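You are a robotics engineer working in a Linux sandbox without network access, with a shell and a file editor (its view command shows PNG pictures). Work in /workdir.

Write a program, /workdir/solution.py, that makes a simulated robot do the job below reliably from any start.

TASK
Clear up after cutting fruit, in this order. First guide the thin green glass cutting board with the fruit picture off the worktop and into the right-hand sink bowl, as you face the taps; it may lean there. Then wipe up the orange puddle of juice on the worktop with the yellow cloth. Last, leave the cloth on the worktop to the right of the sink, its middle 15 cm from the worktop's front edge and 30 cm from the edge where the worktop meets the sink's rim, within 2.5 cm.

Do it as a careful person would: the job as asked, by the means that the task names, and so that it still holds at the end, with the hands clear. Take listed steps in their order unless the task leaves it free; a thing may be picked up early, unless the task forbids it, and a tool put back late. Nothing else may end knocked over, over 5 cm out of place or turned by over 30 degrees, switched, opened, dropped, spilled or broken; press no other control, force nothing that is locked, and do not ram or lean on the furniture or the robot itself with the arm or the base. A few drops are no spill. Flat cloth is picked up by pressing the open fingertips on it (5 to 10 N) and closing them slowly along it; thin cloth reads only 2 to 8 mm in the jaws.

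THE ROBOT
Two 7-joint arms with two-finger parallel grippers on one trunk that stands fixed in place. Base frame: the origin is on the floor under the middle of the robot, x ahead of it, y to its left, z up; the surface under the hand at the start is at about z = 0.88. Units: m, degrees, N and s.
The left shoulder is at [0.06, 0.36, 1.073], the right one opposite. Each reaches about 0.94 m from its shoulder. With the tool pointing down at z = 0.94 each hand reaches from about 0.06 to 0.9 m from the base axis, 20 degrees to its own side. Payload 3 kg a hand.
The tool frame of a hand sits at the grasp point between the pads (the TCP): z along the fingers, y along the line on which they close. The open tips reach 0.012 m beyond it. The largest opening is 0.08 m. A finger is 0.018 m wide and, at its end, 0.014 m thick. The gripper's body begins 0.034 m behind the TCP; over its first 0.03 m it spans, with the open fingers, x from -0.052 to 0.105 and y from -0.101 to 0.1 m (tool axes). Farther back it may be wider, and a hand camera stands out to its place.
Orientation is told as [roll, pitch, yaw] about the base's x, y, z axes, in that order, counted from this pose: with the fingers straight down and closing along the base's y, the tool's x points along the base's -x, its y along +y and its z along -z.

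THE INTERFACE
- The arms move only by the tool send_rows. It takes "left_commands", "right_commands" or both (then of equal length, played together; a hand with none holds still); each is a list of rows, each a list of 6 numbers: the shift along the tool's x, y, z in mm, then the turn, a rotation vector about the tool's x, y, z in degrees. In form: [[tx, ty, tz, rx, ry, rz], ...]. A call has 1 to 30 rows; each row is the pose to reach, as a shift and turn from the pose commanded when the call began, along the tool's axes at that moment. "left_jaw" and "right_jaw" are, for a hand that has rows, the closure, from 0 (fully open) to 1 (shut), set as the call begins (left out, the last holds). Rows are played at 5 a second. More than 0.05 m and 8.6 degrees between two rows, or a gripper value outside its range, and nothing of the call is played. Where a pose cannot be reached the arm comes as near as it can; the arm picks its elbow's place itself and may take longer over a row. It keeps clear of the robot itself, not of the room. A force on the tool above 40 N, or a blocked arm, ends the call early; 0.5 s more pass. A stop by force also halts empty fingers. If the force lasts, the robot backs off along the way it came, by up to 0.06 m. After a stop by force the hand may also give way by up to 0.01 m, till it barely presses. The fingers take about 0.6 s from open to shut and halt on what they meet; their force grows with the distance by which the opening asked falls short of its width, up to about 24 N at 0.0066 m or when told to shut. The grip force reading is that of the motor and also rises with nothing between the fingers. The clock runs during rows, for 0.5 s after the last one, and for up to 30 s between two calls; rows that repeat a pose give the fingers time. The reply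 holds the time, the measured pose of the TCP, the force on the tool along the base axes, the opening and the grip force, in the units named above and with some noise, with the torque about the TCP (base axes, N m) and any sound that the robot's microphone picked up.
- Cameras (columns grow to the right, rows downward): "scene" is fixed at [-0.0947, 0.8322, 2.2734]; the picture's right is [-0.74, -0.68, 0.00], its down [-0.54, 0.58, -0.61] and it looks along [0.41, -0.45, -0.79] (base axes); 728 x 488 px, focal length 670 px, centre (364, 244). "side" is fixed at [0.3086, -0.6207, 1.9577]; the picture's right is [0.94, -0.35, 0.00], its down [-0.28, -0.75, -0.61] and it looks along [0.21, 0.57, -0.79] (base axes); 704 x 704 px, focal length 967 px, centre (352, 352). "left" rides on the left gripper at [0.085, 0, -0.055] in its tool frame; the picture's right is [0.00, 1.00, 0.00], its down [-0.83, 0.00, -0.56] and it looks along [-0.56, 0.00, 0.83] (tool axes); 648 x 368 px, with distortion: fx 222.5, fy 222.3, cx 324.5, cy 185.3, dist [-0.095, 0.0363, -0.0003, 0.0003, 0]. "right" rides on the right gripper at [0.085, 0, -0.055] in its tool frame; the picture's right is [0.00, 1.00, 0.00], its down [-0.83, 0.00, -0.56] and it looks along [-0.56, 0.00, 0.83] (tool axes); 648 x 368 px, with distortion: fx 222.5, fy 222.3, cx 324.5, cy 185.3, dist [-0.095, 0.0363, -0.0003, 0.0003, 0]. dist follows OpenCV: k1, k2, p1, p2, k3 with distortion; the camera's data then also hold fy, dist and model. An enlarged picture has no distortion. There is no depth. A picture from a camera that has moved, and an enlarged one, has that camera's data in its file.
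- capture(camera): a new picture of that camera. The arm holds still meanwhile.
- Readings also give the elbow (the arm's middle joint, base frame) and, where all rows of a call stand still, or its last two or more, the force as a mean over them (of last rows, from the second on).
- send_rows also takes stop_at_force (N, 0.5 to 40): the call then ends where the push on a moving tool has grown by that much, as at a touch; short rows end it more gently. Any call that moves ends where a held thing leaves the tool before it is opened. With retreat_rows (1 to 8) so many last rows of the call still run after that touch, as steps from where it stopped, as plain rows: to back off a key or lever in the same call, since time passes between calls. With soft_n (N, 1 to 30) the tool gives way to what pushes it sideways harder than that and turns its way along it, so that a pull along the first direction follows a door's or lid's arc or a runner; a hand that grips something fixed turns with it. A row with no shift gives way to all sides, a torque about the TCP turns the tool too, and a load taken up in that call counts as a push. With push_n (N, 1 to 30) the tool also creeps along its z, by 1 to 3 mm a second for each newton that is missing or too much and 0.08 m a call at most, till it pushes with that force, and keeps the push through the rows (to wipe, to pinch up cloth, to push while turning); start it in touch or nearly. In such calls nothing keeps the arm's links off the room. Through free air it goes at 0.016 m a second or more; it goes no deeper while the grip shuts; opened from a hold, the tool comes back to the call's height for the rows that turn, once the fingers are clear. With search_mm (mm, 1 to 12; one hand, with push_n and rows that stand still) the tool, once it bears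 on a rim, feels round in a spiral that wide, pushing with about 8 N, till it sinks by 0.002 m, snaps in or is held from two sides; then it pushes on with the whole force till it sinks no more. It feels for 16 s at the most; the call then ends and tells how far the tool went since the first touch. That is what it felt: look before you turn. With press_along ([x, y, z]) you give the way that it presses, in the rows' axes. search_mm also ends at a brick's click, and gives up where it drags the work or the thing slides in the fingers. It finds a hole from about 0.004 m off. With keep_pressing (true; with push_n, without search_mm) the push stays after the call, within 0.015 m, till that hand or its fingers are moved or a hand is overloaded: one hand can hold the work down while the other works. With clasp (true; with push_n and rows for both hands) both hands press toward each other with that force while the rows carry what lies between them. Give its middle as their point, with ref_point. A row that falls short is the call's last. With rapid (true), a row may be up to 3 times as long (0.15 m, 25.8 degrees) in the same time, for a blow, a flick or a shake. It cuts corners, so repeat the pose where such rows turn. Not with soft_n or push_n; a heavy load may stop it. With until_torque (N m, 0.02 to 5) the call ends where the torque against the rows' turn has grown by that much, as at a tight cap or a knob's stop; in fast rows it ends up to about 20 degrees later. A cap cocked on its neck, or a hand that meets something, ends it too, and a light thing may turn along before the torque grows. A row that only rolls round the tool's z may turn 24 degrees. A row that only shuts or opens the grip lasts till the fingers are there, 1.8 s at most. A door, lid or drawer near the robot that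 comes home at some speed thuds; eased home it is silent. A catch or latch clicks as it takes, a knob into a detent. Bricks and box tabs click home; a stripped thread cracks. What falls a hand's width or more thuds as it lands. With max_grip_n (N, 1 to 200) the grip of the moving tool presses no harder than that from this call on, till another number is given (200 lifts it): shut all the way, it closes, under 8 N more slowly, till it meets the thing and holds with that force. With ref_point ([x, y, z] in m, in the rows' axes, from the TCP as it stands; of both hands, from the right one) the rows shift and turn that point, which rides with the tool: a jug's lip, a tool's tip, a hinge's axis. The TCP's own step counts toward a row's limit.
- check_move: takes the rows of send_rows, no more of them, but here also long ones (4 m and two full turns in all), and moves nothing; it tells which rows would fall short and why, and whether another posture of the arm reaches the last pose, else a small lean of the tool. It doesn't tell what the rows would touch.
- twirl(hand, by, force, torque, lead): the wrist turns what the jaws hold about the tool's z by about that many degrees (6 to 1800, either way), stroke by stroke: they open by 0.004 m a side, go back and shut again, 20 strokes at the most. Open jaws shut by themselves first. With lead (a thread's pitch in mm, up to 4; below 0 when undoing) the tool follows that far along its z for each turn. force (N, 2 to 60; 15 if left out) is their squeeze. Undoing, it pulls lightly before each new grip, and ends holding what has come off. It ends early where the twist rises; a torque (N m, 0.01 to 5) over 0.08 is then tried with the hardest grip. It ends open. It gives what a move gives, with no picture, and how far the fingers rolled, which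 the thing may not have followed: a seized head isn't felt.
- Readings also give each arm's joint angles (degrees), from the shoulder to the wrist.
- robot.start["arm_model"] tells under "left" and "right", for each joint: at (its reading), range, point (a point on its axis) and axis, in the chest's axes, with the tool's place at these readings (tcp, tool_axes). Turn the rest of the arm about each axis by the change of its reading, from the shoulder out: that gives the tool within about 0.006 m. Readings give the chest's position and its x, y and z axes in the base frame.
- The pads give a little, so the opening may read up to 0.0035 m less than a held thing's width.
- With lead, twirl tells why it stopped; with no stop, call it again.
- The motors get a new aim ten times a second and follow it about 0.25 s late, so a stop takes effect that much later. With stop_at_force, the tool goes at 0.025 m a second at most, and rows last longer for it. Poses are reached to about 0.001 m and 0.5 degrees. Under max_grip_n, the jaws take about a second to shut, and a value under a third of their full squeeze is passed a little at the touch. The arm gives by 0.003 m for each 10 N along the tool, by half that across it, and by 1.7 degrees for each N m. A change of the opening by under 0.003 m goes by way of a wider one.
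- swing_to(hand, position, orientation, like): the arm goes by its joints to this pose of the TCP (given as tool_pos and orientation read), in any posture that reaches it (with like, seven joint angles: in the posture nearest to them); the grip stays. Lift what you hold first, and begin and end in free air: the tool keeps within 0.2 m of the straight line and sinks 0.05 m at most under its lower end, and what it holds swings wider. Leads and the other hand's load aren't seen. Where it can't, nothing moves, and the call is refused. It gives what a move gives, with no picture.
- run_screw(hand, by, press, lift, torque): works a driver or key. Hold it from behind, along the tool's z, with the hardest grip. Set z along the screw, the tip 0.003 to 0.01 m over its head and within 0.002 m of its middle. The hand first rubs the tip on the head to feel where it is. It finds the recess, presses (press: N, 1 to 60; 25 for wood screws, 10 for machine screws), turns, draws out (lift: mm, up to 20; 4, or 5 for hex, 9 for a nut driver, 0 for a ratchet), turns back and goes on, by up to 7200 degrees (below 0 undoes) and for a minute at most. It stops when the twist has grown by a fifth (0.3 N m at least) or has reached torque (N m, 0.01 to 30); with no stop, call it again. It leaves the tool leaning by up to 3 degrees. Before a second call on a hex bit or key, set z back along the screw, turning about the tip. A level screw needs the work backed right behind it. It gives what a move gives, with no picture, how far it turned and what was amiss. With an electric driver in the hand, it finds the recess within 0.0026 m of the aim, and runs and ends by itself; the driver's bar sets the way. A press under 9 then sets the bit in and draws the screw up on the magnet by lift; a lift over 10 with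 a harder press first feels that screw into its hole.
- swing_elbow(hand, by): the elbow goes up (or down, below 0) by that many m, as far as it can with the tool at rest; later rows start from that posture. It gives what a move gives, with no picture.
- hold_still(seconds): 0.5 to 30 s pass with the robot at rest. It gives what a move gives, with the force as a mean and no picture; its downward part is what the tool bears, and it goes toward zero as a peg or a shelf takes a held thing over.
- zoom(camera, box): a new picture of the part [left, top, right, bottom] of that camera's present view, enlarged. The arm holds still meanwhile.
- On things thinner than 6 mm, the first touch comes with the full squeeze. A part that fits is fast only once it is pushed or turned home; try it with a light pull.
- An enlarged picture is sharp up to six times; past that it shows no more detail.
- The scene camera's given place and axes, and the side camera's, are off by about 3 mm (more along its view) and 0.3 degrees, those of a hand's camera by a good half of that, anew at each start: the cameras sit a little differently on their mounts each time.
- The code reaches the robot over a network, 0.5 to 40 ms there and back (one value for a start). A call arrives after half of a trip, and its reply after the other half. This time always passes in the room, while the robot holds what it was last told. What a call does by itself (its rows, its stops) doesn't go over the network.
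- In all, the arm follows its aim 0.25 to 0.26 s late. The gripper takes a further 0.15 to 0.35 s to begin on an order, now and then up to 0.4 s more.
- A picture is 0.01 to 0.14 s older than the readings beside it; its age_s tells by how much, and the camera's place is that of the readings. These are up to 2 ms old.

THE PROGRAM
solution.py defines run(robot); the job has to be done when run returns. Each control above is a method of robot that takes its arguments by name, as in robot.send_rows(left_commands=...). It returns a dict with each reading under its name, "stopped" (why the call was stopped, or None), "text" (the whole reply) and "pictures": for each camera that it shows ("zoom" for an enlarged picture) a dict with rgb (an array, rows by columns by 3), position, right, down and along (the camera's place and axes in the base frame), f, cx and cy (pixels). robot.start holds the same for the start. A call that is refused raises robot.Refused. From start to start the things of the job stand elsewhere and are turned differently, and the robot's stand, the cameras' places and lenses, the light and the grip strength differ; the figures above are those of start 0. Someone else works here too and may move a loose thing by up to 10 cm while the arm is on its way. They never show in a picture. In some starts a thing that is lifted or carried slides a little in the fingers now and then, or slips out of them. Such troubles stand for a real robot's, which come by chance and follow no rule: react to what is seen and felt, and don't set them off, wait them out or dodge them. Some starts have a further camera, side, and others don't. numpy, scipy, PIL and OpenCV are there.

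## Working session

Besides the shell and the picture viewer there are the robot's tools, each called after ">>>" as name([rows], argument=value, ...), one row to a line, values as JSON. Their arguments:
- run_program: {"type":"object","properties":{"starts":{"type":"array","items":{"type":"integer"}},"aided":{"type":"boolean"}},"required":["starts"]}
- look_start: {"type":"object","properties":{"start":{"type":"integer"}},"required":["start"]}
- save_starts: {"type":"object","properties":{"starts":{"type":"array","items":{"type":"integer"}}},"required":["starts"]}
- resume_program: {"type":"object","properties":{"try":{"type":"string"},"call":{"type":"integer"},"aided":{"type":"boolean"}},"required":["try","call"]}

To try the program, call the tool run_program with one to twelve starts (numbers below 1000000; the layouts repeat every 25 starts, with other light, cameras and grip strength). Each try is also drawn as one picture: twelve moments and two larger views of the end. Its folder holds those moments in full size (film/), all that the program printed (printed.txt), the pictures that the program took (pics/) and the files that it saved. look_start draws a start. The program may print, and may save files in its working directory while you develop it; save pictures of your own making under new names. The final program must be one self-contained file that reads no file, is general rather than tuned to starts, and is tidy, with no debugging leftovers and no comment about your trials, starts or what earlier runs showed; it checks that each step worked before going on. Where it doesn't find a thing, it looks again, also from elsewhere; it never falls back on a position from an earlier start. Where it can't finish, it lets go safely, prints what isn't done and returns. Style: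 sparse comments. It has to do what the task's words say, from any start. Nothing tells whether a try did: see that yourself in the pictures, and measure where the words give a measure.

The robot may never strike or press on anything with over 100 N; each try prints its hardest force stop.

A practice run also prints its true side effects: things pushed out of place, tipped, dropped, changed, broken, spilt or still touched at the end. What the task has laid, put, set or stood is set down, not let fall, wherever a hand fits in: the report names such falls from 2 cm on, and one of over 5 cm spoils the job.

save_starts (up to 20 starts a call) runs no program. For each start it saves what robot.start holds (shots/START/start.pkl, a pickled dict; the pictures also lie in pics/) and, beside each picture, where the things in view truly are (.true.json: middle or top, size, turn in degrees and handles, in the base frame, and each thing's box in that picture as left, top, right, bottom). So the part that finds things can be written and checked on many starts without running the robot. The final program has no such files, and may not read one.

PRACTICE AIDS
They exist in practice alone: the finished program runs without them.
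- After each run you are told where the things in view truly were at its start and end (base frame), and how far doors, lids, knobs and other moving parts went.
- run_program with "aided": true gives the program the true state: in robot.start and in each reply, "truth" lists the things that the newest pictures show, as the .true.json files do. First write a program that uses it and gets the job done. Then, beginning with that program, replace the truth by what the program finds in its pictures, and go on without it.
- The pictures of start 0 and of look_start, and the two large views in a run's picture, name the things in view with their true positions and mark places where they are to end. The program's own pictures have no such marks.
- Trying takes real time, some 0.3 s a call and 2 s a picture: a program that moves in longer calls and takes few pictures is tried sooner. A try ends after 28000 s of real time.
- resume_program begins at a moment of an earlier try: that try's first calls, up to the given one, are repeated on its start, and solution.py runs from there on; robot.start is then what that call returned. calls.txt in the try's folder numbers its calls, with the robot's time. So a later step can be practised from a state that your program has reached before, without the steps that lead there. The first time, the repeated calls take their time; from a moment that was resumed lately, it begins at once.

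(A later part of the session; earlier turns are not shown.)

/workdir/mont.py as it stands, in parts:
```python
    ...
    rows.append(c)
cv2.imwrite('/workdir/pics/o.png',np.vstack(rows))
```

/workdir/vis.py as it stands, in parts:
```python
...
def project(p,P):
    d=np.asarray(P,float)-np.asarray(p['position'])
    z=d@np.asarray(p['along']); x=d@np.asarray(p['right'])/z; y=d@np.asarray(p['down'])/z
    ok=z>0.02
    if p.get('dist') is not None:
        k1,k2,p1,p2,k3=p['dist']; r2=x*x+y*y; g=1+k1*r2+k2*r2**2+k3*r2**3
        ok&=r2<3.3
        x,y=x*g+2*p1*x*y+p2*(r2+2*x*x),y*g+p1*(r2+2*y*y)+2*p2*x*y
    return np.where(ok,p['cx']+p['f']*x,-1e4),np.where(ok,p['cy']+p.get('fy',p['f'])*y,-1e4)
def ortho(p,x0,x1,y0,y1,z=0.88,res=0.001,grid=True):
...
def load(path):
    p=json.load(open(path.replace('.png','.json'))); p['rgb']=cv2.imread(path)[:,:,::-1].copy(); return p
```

>>> run_program(starts=[0,1,3,5,7,9,13,15,16,18,19,22], aided=true)

```text
start 0: the program ran to its end; ended at 6 s after 8 calls; force stops 0; side effects: none; picture: runs/014_start0/film.png
truly, at the start (base frame, m): glass cutting board middle [0.615, -0.141, 0.882], turned -90.0 degrees; right sink bowl top [0.782, 0.396, 0.727], turned -90.0 degrees; dish cloth middle [0.563, 0.371, 0.882]; sink side worktop top [0.65, -0.12, 0.88], turned -90.0 degrees; teacup middle [0.825, -0.25, 0.939], turned -20.0 degrees; teacup middle [0.825, -0.355, 0.939], turned 25.0 degrees; tea bag middle [0.658, -0.435, 0.891]; saucer middle [0.658, -0.435, 0.89], turned -90.0 degrees; tap spout middle [0.918, 0.523, 1.149], turned to 0.0 degrees (shut 0.0, open -100.0); tap lever middle [0.926, 0.489, 0.995], turned to -0.0 degrees (shut 0.0, open 25.0); dish rack middle [0.908, -0.38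, 0.946], turned -90.0 degrees; drip tray middle [0.908, -0.38, 0.886], turned -90.0 degrees; tap heat dial middle [0.944, 0.523, 0.976], turned to 0.0 degrees (shut -40.0, open 40.0); steel wool pad middle [0.987, -0.103, 0.893]; teaspoon middle [0.655, -0.545, 0.887], turned -18.0 degrees; sponge middle [1.012, 0.244, 1.262]
truly, at the end (base frame, m): glass cutting board middle [0.615, -0.141, 0.882], turned -90.0 degrees; right sink bowl top [0.782, 0.396, 0.727], turned -90.0 degrees; dish cloth middle [0.563, 0.371, 0.882]; sink side worktop top [0.65, -0.12, 0.88], turned -90.0 degrees; teacup middle [0.825, -0.25, 0.939], turned -20.0 degrees; teacup middle [0.825, -0.355, 0.939], turned 25.0 degrees; sponge middle [1.012, 0.244, 1.262]; tea bag middle [0.658, -0.435, 0.891]; saucer middle [0.658, -0.435, 0.89], turned -90.0 degrees; sponge middle [1.02, 0.24, 1.292]; filter tap handle middle [0.967, 0.141, 0.925], turned to 0.0 degrees (shut 0.0, open 90.0); tap spout middle [0.918, 0.523, 1.149], turned to 0.0 degrees (shut 0.0, open -100.0); wire basket middle [1.032, 0.352, 1.345], turned -90.0 degrees; tap lever middle [0.926, 0.489, 0.995], turned to -0.0 degrees (shut 0.0, open 25.0)
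truly, parts that move: tap spout turns from 0 (shut) to -100 (open) degrees: 0 at the start, 0 to 0 on the way, 0 at the end; tap lever turns from 0 (shut) to 25 (open) degrees: -0 at the start, -0 to -0 on the way, -0 at the end; tap heat dial turns from -40 (shut) to 40 (open) degrees: 0 at the start, 0 to 0 on the way, 0 at the end; filter tap handle turns from 0 (shut) to 90 (open) degrees: 0 at the start, 0 to 0 on the way, 0 at the end

start 1: the program ran to its end; ended at 6 s after 8 calls; force stops 0; side effects: none; picture: runs/014_start1/film.png
truly, at the start (base frame, m): glass cutting board middle [0.565, -0.141, 0.882], turned -90.0 degrees; right sink bowl top [0.732, 0.396, 0.727], turned -90.0 degrees; dish cloth middle [0.513, 0.371, 0.882]; sink side worktop top [0.6, -0.12, 0.88], turned -90.0 degrees; teacup middle [0.775, -0.25, 0.939], turned -20.0 degrees; tap spout middle [0.868, 0.523, 1.149], turned to 0.0 degrees (shut 0.0, open -100.0); teacup middle [0.775, -0.355, 0.939], turned 25.0 degrees; tap lever middle [0.876, 0.489, 0.995], turned to -0.0 degrees (shut 0.0, open 25.0)
truly, at the end (base frame, m): glass cutting board middle [0.565, -0.141, 0.882], turned -90.0 degrees; right sink bowl top [0.732, 0.396, 0.727], turned -90.0 degrees; dish cloth middle [0.513, 0.371, 0.882]; sink side worktop top [0.6, -0.12, 0.88], turned -90.0 degrees; teacup middle [0.775, -0.25, 0.939], turned -20.0 degrees; teacup middle [0.775, -0.355, 0.939], turned 25.0 degrees; sponge middle [0.962, 0.244, 1.262]; tea bag middle [0.608, -0.435, 0.891]; saucer middle [0.608, -0.435, 0.89], turned -90.0 degrees; filter tap handle middle [0.917, 0.141, 0.925], turned to 0.0 degrees (shut 0.0, open 90.0); tap spout middle [0.868,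 0.523, 1.149], turned to 0.0 degrees (shut 0.0, open -100.0); wire basket middle [0.982, 0.352, 1.345], turned -90.0 degrees; tap lever middle [0.876, 0.489, 0.995], turned to -0.0 degrees (shut 0.0, open 25.0)
truly, parts that move: tap spout turns from 0 (shut) to -100 (open) degrees: 0 at the start, 0 to 0 on the way, 0 at the end; tap lever turns from 0 (shut) to 25 (open) degrees: -0 at the start, -0 to -0 on the way, -0 at the end; filter tap handle turns from 0 (shut) to 90 (open) degrees: 0 at the start, 0 to 0 on the way, 0 at the end

start 3: the program ran to its end; ended at 6 s after 8 calls; force stops 0; side effects: none; picture: runs/014_start3/film.png
truly, at the start (base frame, m): glass cutting board middle [0.565, -0.141, 0.882], turned -90.0 degrees; right sink bowl top [0.732, 0.396, 0.727], turned -90.0 degrees; dish cloth middle [0.513, 0.371, 0.882]; sink side worktop top [0.6, -0.12, 0.88], turned -90.0 degrees; teacup middle [0.775, -0.25, 0.939], turned -20.0 degrees; tap spout middle [0.868, 0.523, 1.149], turned to 0.0 degrees (shut 0.0, open -100.0); teacup middle [0.775, -0.355, 0.939], turned 25.0 degrees; tap lever middle [0.876, 0.489, 0.995], turned to -0.0 degrees (shut 0.0, open 25.0); tea bag middle [0.608, -0.435, 0.891]; saucer middle [0.608, -0.435, 0.89], turned -90.0 degrees; steel wool pad middle [0.937, -0.103, 0.893]
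truly, at the end (base frame, m): glass cutting board middle [0.565, -0.141, 0.882], turned -90.0 degrees; right sink bowl top [0.732, 0.396, 0.727], turned -90.0 degrees; dish cloth middle [0.513, 0.371, 0.882]; sink side worktop top [0.6, -0.12, 0.88], turned -90.0 degrees; teacup middle [0.775, -0.25, 0.939], turned -20.0 degrees; teacup middle [0.775, -0.355, 0.939], turned 25.0 degrees; sponge middle [0.962, 0.244, 1.262]; tea bag middle [0.608, -0.435, 0.891]; saucer middle [0.608, -0.435, 0.89], turned -90.0 degrees; filter tap handle middle [0.917, 0.141, 0.925], turned to 0.0 degrees (shut 0.0, open 90.0); tap spout middle [0.868, 0.523, 1.149], turned to 0.0 degrees (shut 0.0, open -100.0); wire basket middle [0.982, 0.352, 1.345], turned -90.0 degrees
truly, parts that move: tap spout turns from 0 (shut) to -100 (open) degrees: 0 at the start, 0 to 0 on the way, 0 at the end; tap lever turns from 0 (shut) to 25 (open) degrees: -0 at the start, -0 to -0 on the way, -0 at the end; filter tap handle turns from 0 (shut) to 90 (open) degrees: 0 at the start, 0 to 0 on the way, 0 at the end

start 5: the program ran to its end; ended at 6 s after 8 calls; force stops 0; side effects: none; picture: runs/014_start5/film.png
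truly, at the start (base frame, m): glass cutting board middle [0.565, -0.191, 0.882], turned -90.0 degrees; right sink bowl top [0.732, 0.346, 0.727], turned -90.0 degrees; dish cloth middle [0.513, 0.321, 0.882]; sink side worktop top [0.6, -0.17, 0.88], turned -90.0 degrees; teacup middle [0.775, -0.3, 0.939], turned -20.0 degrees; tap spout middle [0.868, 0.473, 1.149], turned to 0.0 degrees (shut 0.0, open -100.0); teacup middle [0.775, -0.405, 0.939], turned 25.0 degrees; tea bag middle [0.608, -0.485, 0.891]; saucer middle [0.608, -0.485, 0.89], turned -90.0 degrees; tap lever middle [0.876, 0.439, 0.995], turned to -0.0 degrees (shut 0.0, open 25.0); tap heat dial middle [0.894, 0.473, 0.976], turned to 0.0 degrees (shut -40.0, open 40.0); dish rack middle [0.858, -0.43, 0.946], turned -90.0 degrees; green bottle lid middle [0.745, 0.697, 0.996], turned -90.0 degrees; wire basket middle [0.982, 0.302, 1.345], turned -90.0 degrees; drip tray middle [0.858, -0.43, 0.886], turned -90.0 degrees; sponge middle [0.962, 0.194, 1.262]
truly, at the end (base frame, m): glass cutting board middle [0.565, -0.191, 0.882], turned -90.0 degrees; right sink bowl top [0.732, 0.346, 0.727], turned -90.0 degrees; dish cloth middle [0.513, 0.321, 0.882]; sink side worktop top [0.6, -0.17, 0.88], turned -90.0 degrees; teacup middle [0.775, -0.3, 0.939], turned -20.0 degrees; teacup middle [0.775, -0.405, 0.939], turned 25.0 degrees; sponge middle [0.962, 0.194, 1.262]; tea bag middle [0.608, -0.485, 0.891]; saucer middle [0.608, -0.485, 0.89], turned -90.0 degrees; sponge middle [0.97, 0.19, 1.292]; filter tap handle middle [0.917, 0.091, 0.925], turned to 0.0 degrees (shut 0.0, open 90.0); tap spout middle [0.868, 0.473, 1.149], turned to 0.0 degrees (shut 0.0, open -100.0); wire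 basket middle [0.982, 0.302, 1.345], turned -90.0 degrees; tap lever middle [0.876, 0.439, 0.995], turned to -0.0 degrees (shut 0.0, open 25.0)
truly, parts that move: tap spout turns from 0 (shut) to -100 (open) degrees: 0 at the start, 0 to 0 on the way, 0 at the end; tap lever turns from 0 (shut) to 25 (open) degrees: -0 at the start, -0 to -0 on the way, -0 at the end; tap heat dial turns from -40 (shut) to 40 (open) degrees: 0 at the start, 0 to 0 on the way, 0 at the end; right burner knob turns from 0 (shut) to 180 (open) degrees: 0 at the start, 0 to 0 on the way, 0 at the end; filter tap handle turns from 0 (shut) to 90 (open) degrees: 0 at the start, 0 to 0 on the way, 0 at the end

start 7: the program ran to its end; ended at 6 s after 8 calls; force stops 0; side effects: none; picture: runs/014_start7/film.png
truly, at the start (base frame, m): glass cutting board middle [0.565, -0.191, 0.882], turned -90.0 degrees; right sink bowl top [0.732, 0.346, 0.727], turned -90.0 degrees; dish cloth middle [0.513, 0.321, 0.882]; sink side worktop top [0.6, -0.17, 0.88], turned -90.0 degrees; teacup middle [0.775, -0.3, 0.939], turned -20.0 degrees; tap lever middle [0.876, 0.439, 0.995], turned to -0.0 degrees (shut 0.0, open 25.0); tap spout middle [0.868, 0.473, 1.149], turned to 0.0 degrees (shut 0.0, open -100.0); teacup middle [0.775, -0.405, 0.939], turned 25.0 degrees; tap heat dial middle [0.894, 0.473, 0.976], turned to 0.0 degrees (shut -40.0, open 40.0); tea bag middle [0.608, -0.485, 0.891]; saucer middle [0.608, -0.485, 0.89], turned -90.0 degrees; right burner knob middle [0.333, 0.648, 0.9], turned to 0.0 degrees (shut 0.0, open 180.0)
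truly, at the end (base frame, m): glass cutting board middle [0.565, -0.191, 0.882], turned -90.0 degrees; right sink bowl top [0.732, 0.346, 0.727], turned -90.0 degrees; dish cloth middle [0.513, 0.321, 0.882]; sink side worktop top [0.6, -0.17, 0.88], turned -90.0 degrees; teacup middle [0.775, -0.3, 0.939], turned -20.0 degrees; teacup middle [0.775, -0.405, 0.939], turned 25.0 degrees; sponge middle [0.962, 0.194, 1.262]; tea bag middle [0.608, -0.485, 0.891]; saucer middle [0.608, -0.485, 0.89], turned -90.0 degrees; sponge middle [0.97, 0.19, 1.292]; filter tap handle middle [0.917, 0.091, 0.925], turned to 0.0 degrees (shut 0.0, open 90.0); tap spout middle [0.868, 0.473, 1.149], turned to 0.0 degrees (shut 0.0, open -100.0); wire basket middle [0.982, 0.302, 1.345], turned -90.0 degrees; tap lever middle [0.876, 0.439, 0.995], turned to -0.0 degrees (shut 0.0, open 25.0)
truly, parts that move: tap lever turns from 0 (shut) to 25 (open) degrees: -0 at the start, -0 to -0 on the way, -0 at the end; tap spout turns from 0 (shut) to -100 (open) degrees: 0 at the start, 0 to 0 on the way, 0 at the end; tap heat dial turns from -40 (shut) to 40 (open) degrees: 0 at the start, 0 to 0 on the way, 0 at the end; right burner knob turns from 0 (shut) to 180 (open) degrees: 0 at the start, 0 to 0 on the way, 0 at the end; filter tap handle turns from 0 (shut) to 90 (open) degrees: 0 at the start, 0 to 0 on the way, 0 at the end

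start 9: the program ran to its end; ended at 6 s after 8 calls; force stops 0; side effects: none; picture: runs/014_start9/film.png
truly, at the start (base frame, m): glass cutting board middle [0.565, -0.191, 0.882], turned -90.0 degrees; right sink bowl top [0.732, 0.346, 0.727], turned -90.0 degrees; dish cloth middle [0.513, 0.321, 0.882]; sink side worktop top [0.6, -0.17, 0.88], turned -90.0 degrees; teacup middle [0.775, -0.3, 0.939], turned -20.0 degrees; tap spout middle [0.868, 0.473, 1.149], turned to 0.0 degrees (shut 0.0, open -100.0); tap lever middle [0.876, 0.439, 0.995], turned to -0.0 degrees (shut 0.0, open 25.0); teacup middle [0.775, -0.405, 0.939], turned 25.0 degrees
truly, at the end (base frame, m): glass cutting board middle [0.565, -0.191, 0.882], turned -90.0 degrees; right sink bowl top [0.732, 0.346, 0.727], turned -90.0 degrees; dish cloth middle [0.513, 0.321, 0.882]; sink side worktop top [0.6, -0.17, 0.88], turned -90.0 degrees; teacup middle [0.775, -0.3, 0.939], turned -20.0 degrees; teacup middle [0.775, -0.405, 0.939], turned 25.0 degrees; sponge middle [0.962, 0.194, 1.262]; tea bag middle [0.608, -0.485, 0.891]; saucer middle [0.608, -0.485, 0.89], turned -90.0 degrees; sponge middle [0.97, 0.19, 1.292]; filter tap handle middle [0.917, 0.091, 0.925], turned to 0.0 degrees (shut 0.0, open 90.0); tap spout middle [0.868, 0.473, 1.149], turned to 0.0 degrees (shut 0.0, open -100.0); wire basket middle [0.982, 0.302, 1.345], turned -90.0 degrees; tap lever middle [0.876, 0.439, 0.995], turned to -0.0 degrees (shut 0.0, open 25.0)
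truly, parts that move: tap spout turns from 0 (shut) to -100 (open) degrees: 0 at the start, 0 to 0 on the way, 0 at the end; tap lever turns from 0 (shut) to 25 (open) degrees: -0 at the start, -0 to -0 on the way, -0 at the end; filter tap handle turns from 0 (shut) to 90 (open) degrees: 0 at the start, 0 to 0 on the way, 0 at the end

start 13: the program ran to its end; ended at 6 s after 8 calls; force stops 0; side effects: none; picture: runs/014_start13/film.png
truly, at the start (base frame, m): glass cutting board middle [0.565, -0.191, 0.882], turned -90.0 degrees; right sink bowl top [0.732, 0.346, 0.727], turned -90.0 degrees; dish cloth middle [0.513, 0.321, 0.882]; sink side worktop top [0.6, -0.17, 0.88], turned -90.0 degrees; teacup middle [0.775, -0.3, 0.939], turned -20.0 degrees; teacup middle [0.775, -0.405, 0.939], turned 25.0 degrees; tea bag middle [0.608, -0.485, 0.891]; saucer middle [0.608, -0.485, 0.89], turned -90.0 degrees; tap spout middle [0.868, 0.473, 1.149], turned to 0.0 degrees (shut 0.0, open -100.0); dish rack middle [0.858, -0.43, 0.946], turned -90.0 degrees; tap lever middle [0.876, 0.439, 0.995], turned to -0.0 degrees (shut 0.0, open 25.0); steel wool pad middle [0.937, -0.153, 0.893]; drip tray middle [0.858, -0.43, 0.886], turned -90.0 degrees
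truly, at the end (base frame, m): glass cutting board middle [0.565, -0.191, 0.882], turned -90.0 degrees; right sink bowl top [0.732, 0.346, 0.727], turned -90.0 degrees; dish cloth middle [0.513, 0.321, 0.882]; sink side worktop top [0.6, -0.17, 0.88], turned -90.0 degrees; teacup middle [0.775, -0.3, 0.939], turned -20.0 degrees; teacup middle [0.775, -0.405, 0.939], turned 25.0 degrees; sponge middle [0.962, 0.194, 1.262]; tea bag middle [0.608, -0.485, 0.891]; saucer middle [0.608, -0.485, 0.89], turned -90.0 degrees; filter tap handle middle [0.917, 0.091, 0.925], turned to 0.0 degrees (shut 0.0, open 90.0); tap spout middle [0.868, 0.473, 1.149], turned to 0.0 degrees (shut 0.0, open -100.0); wire basket middle [0.982, 0.302, 1.345], turned -90.0 degrees; tap lever middle [0.876, 0.439, 0.995], turned to -0.0 degrees (shut 0.0, open 25.0)
truly, parts that move: tap spout turns from 0 (shut) to -100 (open) degrees: 0 at the start, 0 to 0 on the way, 0 at the end; tap lever turns from 0 (shut) to 25 (open) degrees: -0 at the start, -0 to -0 on the way, -0 at the end; tap heat dial turns from -40 (shut) to 40 (open) degrees: 0 at the start, 0 to 0 on the way, 0 at the end; filter tap handle turns from 0 (shut) to 90 (open) degrees: 0 at the start, 0 to 0 on the way, 0 at the end

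start 15: the program ran to its end; ended at 5 s after 8 calls; force stops 0; side effects: none; picture: runs/014_start15/film.png
truly, at the start (base frame, m): glass cutting board middle [0.565, -0.191, 0.882], turned -90.0 degrees; right sink bowl top [0.732, 0.346, 0.727], turned -90.0 degrees; dish cloth middle [0.513, 0.321, 0.882]; sink side worktop top [0.6, -0.17, 0.88], turned -90.0 degrees; teacup middle [0.775, -0.3, 0.939], turned -20.0 degrees; teacup middle [0.775, -0.405, 0.939], turned 25.0 degrees; tea bag middle [0.608, -0.485, 0.891]; saucer middle [0.608, -0.485, 0.89], turned -90.0 degrees; dish rack middle [0.858, -0.43, 0.946], turned -90.0 degrees; steel wool pad middle [0.937, -0.153, 0.893]; drip tray middle [0.858, -0.43, 0.886], turned -90.0 degrees
truly, at the end (base frame, m): glass cutting board middle [0.565, -0.191, 0.882], turned -90.0 degrees; right sink bowl top [0.732, 0.346, 0.727], turned -90.0 degrees; dish cloth middle [0.513, 0.321, 0.882]; sink side worktop top [0.6, -0.17, 0.88], turned -90.0 degrees; teacup middle [0.775, -0.3, 0.939], turned -20.0 degrees; teacup middle [0.775, -0.405, 0.939], turned 25.0 degrees; sponge middle [0.962, 0.194, 1.262]; tea bag middle [0.608, -0.485, 0.891]; saucer middle [0.608, -0.485, 0.89], turned -90.0 degrees; filter tap handle middle [0.917, 0.091, 0.925], turned to 0.0 degrees (shut 0.0, open 90.0); tap spout middle [0.868, 0.473, 1.149], turned to 0.0 degrees (shut 0.0, open -100.0); wire basket middle [0.982, 0.302, 1.345], turned -90.0 degrees; tap lever middle [0.876, 0.439, 0.995], turned to -0.0 degrees (shut 0.0, open 25.0)
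truly, parts that move: tap spout turns from 0 (shut) to -100 (open) degrees: 0 at the start, 0 to 0 on the way, 0 at the end; filter tap handle turns from 0 (shut) to 90 (open) degrees: 0 at the start, 0 to 0 on the way, 0 at the end; tap lever turns from 0 (shut) to 25 (open) degrees: -0 at the start, -0 to -0 on the way, -0 at the end

start 16: the program ran to its end; ended at 6 s after 8 calls; force stops 0; side effects: none; picture: runs/014_start16/film.png
truly, at the start (base frame, m): glass cutting board middle [0.565, -0.191, 0.882], turned -90.0 degrees; right sink bowl top [0.732, 0.346, 0.727], turned -90.0 degrees; dish cloth middle [0.513, 0.321, 0.882]; sink side worktop top [0.6, -0.17, 0.88], turned -90.0 degrees; teacup middle [0.775, -0.3, 0.939], turned -20.0 degrees; tap spout middle [0.868, 0.473, 1.149], turned to 0.0 degrees (shut 0.0, open -100.0); teacup middle [0.775, -0.405, 0.939], turned 25.0 degrees; tap lever middle [0.876, 0.439, 0.995], turned to -0.0 degrees (shut 0.0, open 25.0); tap heat dial middle [0.894, 0.473, 0.976], turned to 0.0 degrees (shut -40.0, open 40.0); green bottle lid middle [0.745, 0.697, 0.996], turned -90.0 degrees; steel wool pad middle [0.937, -0.153, 0.893]; dish rack middle [0.858, -0.43, 0.946], turned -90.0 degrees; tea bag middle [0.608, -0.485, 0.891]; saucer middle [0.608, -0.485, 0.89], turned -90.0 degrees; drip tray middle [0.858, -0.43, 0.886], turned -90.0 degrees; right burner knob middle [0.333, 0.648, 0.9], turned to 0.0 degrees (shut 0.0, open 180.0)
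truly, at the end (base frame, m): glass cutting board middle [0.565, -0.191, 0.882], turned -90.0 degrees; right sink bowl top [0.732, 0.346, 0.727], turned -90.0 degrees; dish cloth middle [0.513, 0.321, 0.882]; sink side worktop top [0.6, -0.17, 0.88], turned -90.0 degrees; teacup middle [0.775, -0.3, 0.939], turned -20.0 degrees; teacup middle [0.775, -0.405, 0.939], turned 25.0 degrees; sponge middle [0.962, 0.194, 1.262]; tea bag middle [0.608, -0.485, 0.891]; saucer middle [0.608, -0.485, 0.89], turned -90.0 degrees; sponge middle [0.97, 0.19, 1.292]; filter tap handle middle [0.917, 0.091, 0.925], turned to 0.0 degrees (shut 0.0, open 90.0); tap spout middle [0.868, 0.473, 1.149], turned to 0.0 degrees (shut 0.0, open -100.0); wire basket middle [0.982, 0.302, 1.345], turned -90.0 degrees; tap lever middle [0.876, 0.439, 0.995], turned to -0.0 degrees (shut 0.0, open 25.0)
truly, parts that move: tap spout turns from 0 (shut) to -100 (open) degrees: 0 at the start, 0 to 0 on the way, 0 at the end; tap lever turns from 0 (shut) to 25 (open) degrees: -0 at the start, -0 to -0 on the way, -0 at the end; tap heat dial turns from -40 (shut) to 40 (open) degrees: 0 at the start, 0 to 0 on the way, 0 at the end; right burner knob turns from 0 (shut) to 180 (open) degrees: 0 at the start, 0 to 0 on the way, 0 at the end; filter tap handle turns from 0 (shut) to 90 (open) degrees: 0 at the start, 0 to 0 on the way, 0 at the end

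start 18: the program ran to its end; ended at 5 s after 8 calls; force stops 0; side effects: none; picture: runs/014_start18/film.png
truly, at the start (base frame, m): glass cutting board middle [0.565, -0.191, 0.882], turned -90.0 degrees; right sink bowl top [0.732, 0.347, 0.727], turned -90.0 degrees; dish cloth middle [0.513, 0.321, 0.882]; sink side worktop top [0.6, -0.17, 0.88], turned -90.0 degrees; teacup middle [0.775, -0.3, 0.939], turned -20.0 degrees; tap spout middle [0.868, 0.473, 1.149], turned to 0.0 degrees (shut 0.0, open -100.0); tap lever middle [0.876, 0.439, 0.995], turned to -0.0 degrees (shut 0.0, open 25.0); teacup middle [0.775, -0.405, 0.939], turned 25.0 degrees; tap heat dial middle [0.893, 0.473, 0.976], turned to 0.0 degrees (shut -40.0, open 40.0); tea bag middle [0.608, -0.485, 0.891]; saucer middle [0.608, -0.485, 0.89], turned -90.0 degrees; sponge middle [0.962, 0.194, 1.262]; wire basket middle [0.982, 0.302, 1.345], turned -90.0 degrees; filter tap handle middle [0.917, 0.091, 0.925], turned to 0.0 degrees (shut 0.0, open 90.0); large sponge middle [0.962, 0.398, 1.267]; steel wool pad middle [0.937, -0.153, 0.893]
truly, at the end (base frame, m): glass cutting board middle [0.565, -0.191, 0.882], turned -90.0 degrees; right sink bowl top [0.732, 0.347, 0.727], turned -90.0 degrees; dish cloth middle [0.513, 0.321, 0.882]; sink side worktop top [0.6, -0.17, 0.88], turned -90.0 degrees; teacup middle [0.775, -0.3, 0.939], turned -20.0 degrees; teacup middle [0.775, -0.405, 0.939], turned 25.0 degrees; sponge middle [0.962, 0.194, 1.262]; tea bag middle [0.608, -0.485, 0.891]; saucer middle [0.608, -0.485, 0.89], turned -90.0 degrees; sponge middle [0.97, 0.19, 1.292]; filter tap handle middle [0.917, 0.091, 0.925], turned to 0.0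 degrees (shut 0.0, open 90.0); tap spout middle [0.868, 0.473, 1.149], turned to 0.0 degrees (shut 0.0, open -100.0); wire basket middle [0.982, 0.302, 1.345], turned -90.0 degrees; tap lever middle [0.876, 0.439, 0.995], turned to -0.0 degrees (shut 0.0, open 25.0)
truly, parts that move: tap spout turns from 0 (shut) to -100 (open) degrees: 0 at the start, 0 to 0 on the way, 0 at the end; tap lever turns from 0 (shut) to 25 (open) degrees: -0 at the start, -0 to -0 on the way, -0 at the end; tap heat dial turns from -40 (shut) to 40 (open) degrees: 0 at the start, 0 to 0 on the way, 0 at the end; filter tap handle turns from 0 (shut) to 90 (open) degrees: 0 at the start, 0 to 0 on the way, 0 at the end

start 19: the program ran to its end; ended at 6 s after 8 calls; force stops 0; side effects: none; picture: runs/014_start19/film.png
truly, at the start (base frame, m): glass cutting board middle [0.565, -0.191, 0.882], turned -90.0 degrees; right sink bowl top [0.732, 0.346, 0.727], turned -90.0 degrees; dish cloth middle [0.513, 0.321, 0.882]; sink side worktop top [0.6, -0.17, 0.88], turned -90.0 degrees; teacup middle [0.775, -0.3, 0.939], turned -20.0 degrees; teacup middle [0.775, -0.405, 0.939], turned 25.0 degrees; steel wool pad middle [0.937, -0.153, 0.893]; tap spout middle [0.868, 0.473, 1.149], turned to 0.0 degrees (shut 0.0, open -100.0); dish rack middle [0.858, -0.43, 0.946], turned -90.0 degrees; tap lever middle [0.876, 0.439, 0.995], turned to -0.0 degrees (shut 0.0, open 25.0); tea bag middle [0.608, -0.485, 0.891]; saucer middle [0.608, -0.485, 0.89], turned -90.0 degrees; drip tray middle [0.858, -0.43, 0.886], turned -90.0 degrees; tap heat dial middle [0.894, 0.473, 0.976], turned to 0.0 degrees (shut -40.0, open 40.0); filter tap handle middle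 [0.917, 0.091, 0.925], turned to 0.0 degrees (shut 0.0, open 90.0); green bottle lid middle [0.745, 0.697, 0.996], turned -90.0 degrees
truly, at the end (base frame, m): glass cutting board middle [0.565, -0.191, 0.882], turned -90.0 degrees; right sink bowl top [0.732, 0.346, 0.727], turned -90.0 degrees; dish cloth middle [0.513, 0.321, 0.882]; sink side worktop top [0.6, -0.17, 0.88], turned -90.0 degrees; teacup middle [0.775, -0.3, 0.939], turned -20.0 degrees; teacup middle [0.775, -0.405, 0.939], turned 25.0 degrees; tea bag middle [0.608, -0.485, 0.891]; saucer middle [0.608, -0.485, 0.89], turned -90.0 degrees; filter tap handle middle [0.917, 0.091, 0.925], turned to 0.0 degrees (shut 0.0, open 90.0); tap spout middle [0.868, 0.473, 1.149], turned to 0.0 degrees (shut 0.0, open -100.0); tap lever middle [0.876, 0.439, 0.995], turned to -0.0 degrees (shut 0.0, open 25.0)
truly, parts that move: tap spout turns from 0 (shut) to -100 (open) degrees: 0 at the start, 0 to 0 on the way, 0 at the end; tap lever turns from 0 (shut) to 25 (open) degrees: -0 at the start, -0 to -0 on the way, -0 at the end; tap heat dial turns from -40 (shut) to 40 (open) degrees: 0 at the start, 0 to 0 on the way, 0 at the end; filter tap handle turns from 0 (shut) to 90 (open) degrees: 0 at the start, 0 to 0 on the way, 0 at the end; right burner knob turns from 0 (shut) to 180 (open) degrees: 0 at the start, 0 to 0 on the way, 0 at the end

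start 22: the program ran to its end; ended at 6 s after 8 calls; force stops 0; side effects: none; picture: runs/014_start22/film.png
truly, at the start (base frame, m): glass cutting board middle [0.565, -0.191, 0.882], turned -90.0 degrees; right sink bowl top [0.732, 0.346, 0.727], turned -90.0 degrees; dish cloth middle [0.513, 0.321, 0.882]; sink side worktop top [0.6, -0.17, 0.88], turned -90.0 degrees; teacup middle [0.775, -0.3, 0.939], turned -20.0 degrees; teacup middle [0.775, -0.405, 0.939], turned 25.0 degrees; tea bag middle [0.608, -0.485, 0.891]; saucer middle [0.608, -0.485, 0.89], turned -90.0 degrees; dish rack middle [0.858, -0.43, 0.946], turned -90.0 degrees
truly, at the end (base frame, m): glass cutting board middle [0.565, -0.191, 0.882], turned -90.0 degrees; right sink bowl top [0.732, 0.346, 0.727], turned -90.0 degrees; dish cloth middle [0.513, 0.321, 0.882]; sink side worktop top [0.6, -0.17, 0.88], turned -90.0 degrees; teacup middle [0.775, -0.3, 0.939], turned -20.0 degrees; teacup middle [0.775, -0.405, 0.939], turned 25.0 degrees; tea bag middle [0.608, -0.485, 0.891]; saucer middle [0.608, -0.485, 0.89], turned -90.0 degrees; filter tap handle middle [0.917, 0.091, 0.925], turned to 0.0 degrees (shut 0.0, open 90.0); tap spout middle [0.868, 0.473, 1.149], turned to 0.0 degrees (shut 0.0, open -100.0); tap lever middle [0.876, 0.439, 0.995], turned to -0.0 degrees (shut 0.0, open 25.0)
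truly, parts that move: tap spout turns from 0 (shut) to -100 (open) degrees: 0 at the start, 0 to 0 on the way, 0 at the end; filter tap handle turns from 0 (shut) to 90 (open) degrees: 0 at the start, 0 to 0 on the way, 0 at the end; tap lever turns from 0 (shut) to 25 (open) degrees: -0 at the start, -0 to -0 on the way, -0 at the end
```

```bash
cd /workdir; ls runs/014_start0/pics; python3 - <<'E'
from vis import *
ims=[]
for s in [0,1,3,5,7,9,13,15,16,18,19,22]:
    O={0:(0,0),1:(-.05,0),3:(-.05,0)}.get(s,(-.05,-.05))
    a=ortho(load(f'runs/014_start{s}/pics/006_left.png'),0.40+O[0],0.95+O[0],-0.1+O[1],0.62+O[1],res=0.0015,grid=False)
    a=a[:366,:480].copy(); cv2.putText(a,str(s),(5,20),0,.7,(0,0,255),2)
    ims.append(a)
cv2.imwrite('pics/o.png',np.vstack([np.hstack(ims[i:i+4]) for i in (0,4,8)]))
E
```

```text
000_left.json
000_left.png
000_right.json
000_right.png
000_scene.json
000_scene.png
000_side.json
000_side.png
002_left.json
002_left.png
004_right.json
004_right.png
006_left.json
006_left.png
009_right.json
009_right.pngTraceback (most recent call last):
  File "<stdin>", line 5, in <module>
  File "/workdir/vis.py", line 23, in load
    p=json.load(open(path.replace('.png','.json'))); p['rgb']=cv2.imread(path)[:,:,::-1].copy(); return p
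                ~~~~^^^^^^^^^^^^^^^^^^^^^^^^^^^^^^
FileNotFoundError: [Errno 2] No such file or directory: 'runs/014_start16/pics/006_left.json'
```

View /workdir/pics/o.png

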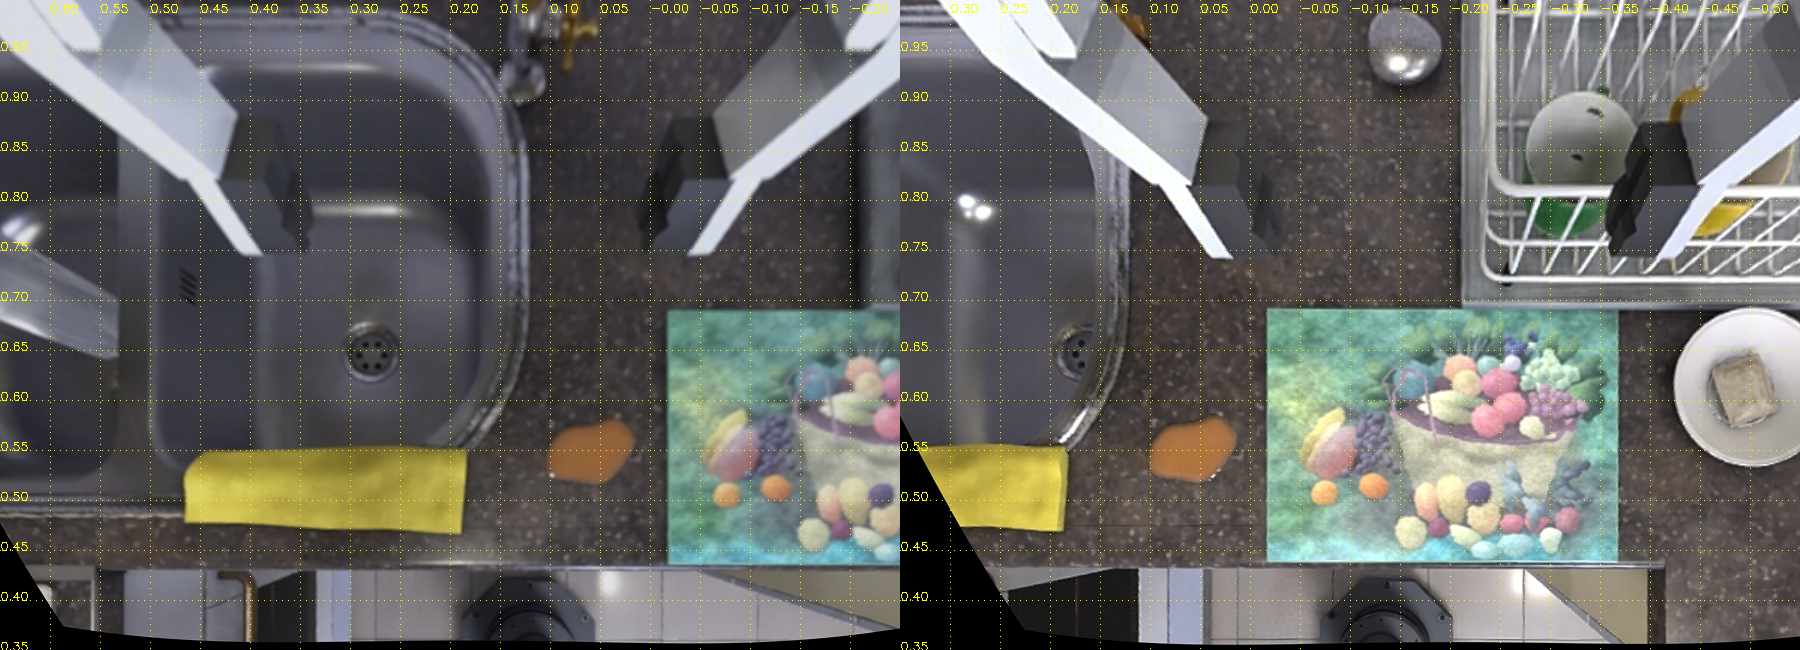

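```bash
cd /workdir; cat > data.py <<'E'
import glob, numpy as np
from vis import load
STARTS=[0,1,3,5,7,9,13,15,16,18,19,22]
def off(s): return np.array({0:(0,0),1:(-.05,0),3:(-.05,0)}.get(s%25,(-.05,-.05)))
def pics(s,cam,run='014'): return sorted(glob.glob(f'runs/{run}_start{s}/pics/*_{cam}.png'))
E
cat runs/014_start16/calls.txt | cut -c1-150; python3 - <<'E'
from vis import *
from data import *
ims=[]
for s in STARTS:
    O=off(s)
    a=ortho(load(pics(s,'left')[2]),0.40+O[0],0.95+O[0],-0.1+O[1],0.62+O[1],res=0.0015,grid=False)
    a=a[:366,:480].copy(); cv2.putText(a,str(s),(5,20),0,.7,(0,0,255),2)
    ims.append(a)
cv2.imwrite('pics/o.png',np.vstack([np.hstack(ims[i:i+4]) for i in (0,4,8)]))
E
```

```text
1 1.4 s send_rows
2 1.4 s capture
3 3.2 s send_rows
4 3.2 s capture
5 5.5 s send_rows
6 5.5 s capture
7 6.5 s send_rows
8 6.5 s capture
```

View /workdir/pics/o.png

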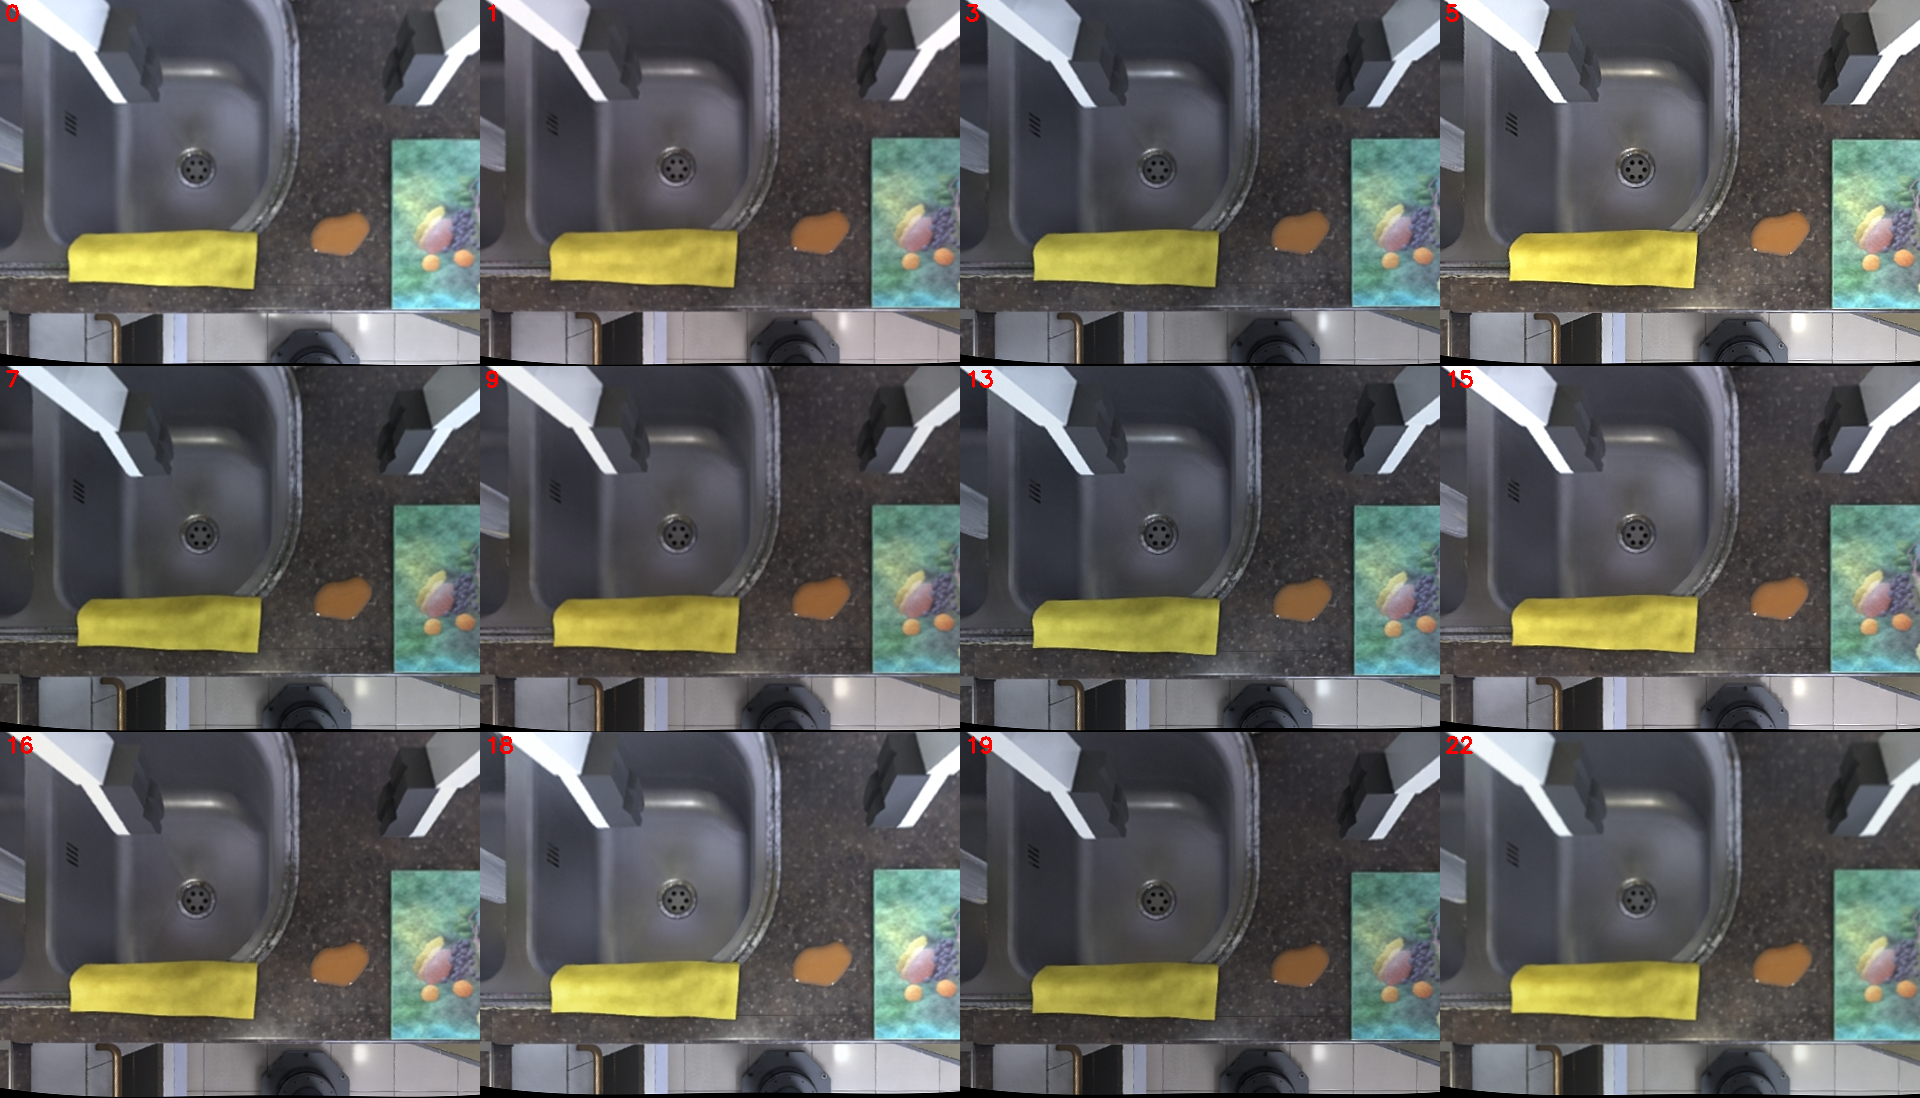

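```bash
cd /workdir; python3 - <<'E'
from vis import *
from data import *
acc=[]
for s in STARTS:
    O=off(s)+[0.48,0.17]
    p=load(pics(s,'left')[2]); p['position']=np.array(p['position'])-[*O,0]
    acc.append(ortho(p,-0.05,0.5501,-0.15,0.45,res=0.0006,grid=False)[:1000,:1000].astype('f4'))
a=np.clip(np.mean(acc,0)*1.5,0,255).astype('u1')
def px(x,y): return int(round((0.45-y)/0.0006)),int(round((0.5501-x)/0.0006))
for x in np.arange(-0.05,0.55,0.05):
    r=px(x,0)[1]; a[r:r+1,::8]=(0,255,255); cv2.putText(a,'%.2f'%x,(0,r),0,.4,(0,255,255))
for y in np.arange(-0.1,0.45,0.05):
    c=px(0,y)[0]; a[::8,c:c+1]=(0,255,255); cv2.putText(a,'%.2f'%y,(c,12),0,.4,(0,255,255))
R=0.2
for t in np.radians(np.arange(0,91,5)):
    cv2.circle(a,px(0.056+R-R*np.cos(t),R-R*np.sin(t)),2,(0,0,255),-1)
cv2.imwrite('pics/o.png',a)
E
```

```text
(no output)
```

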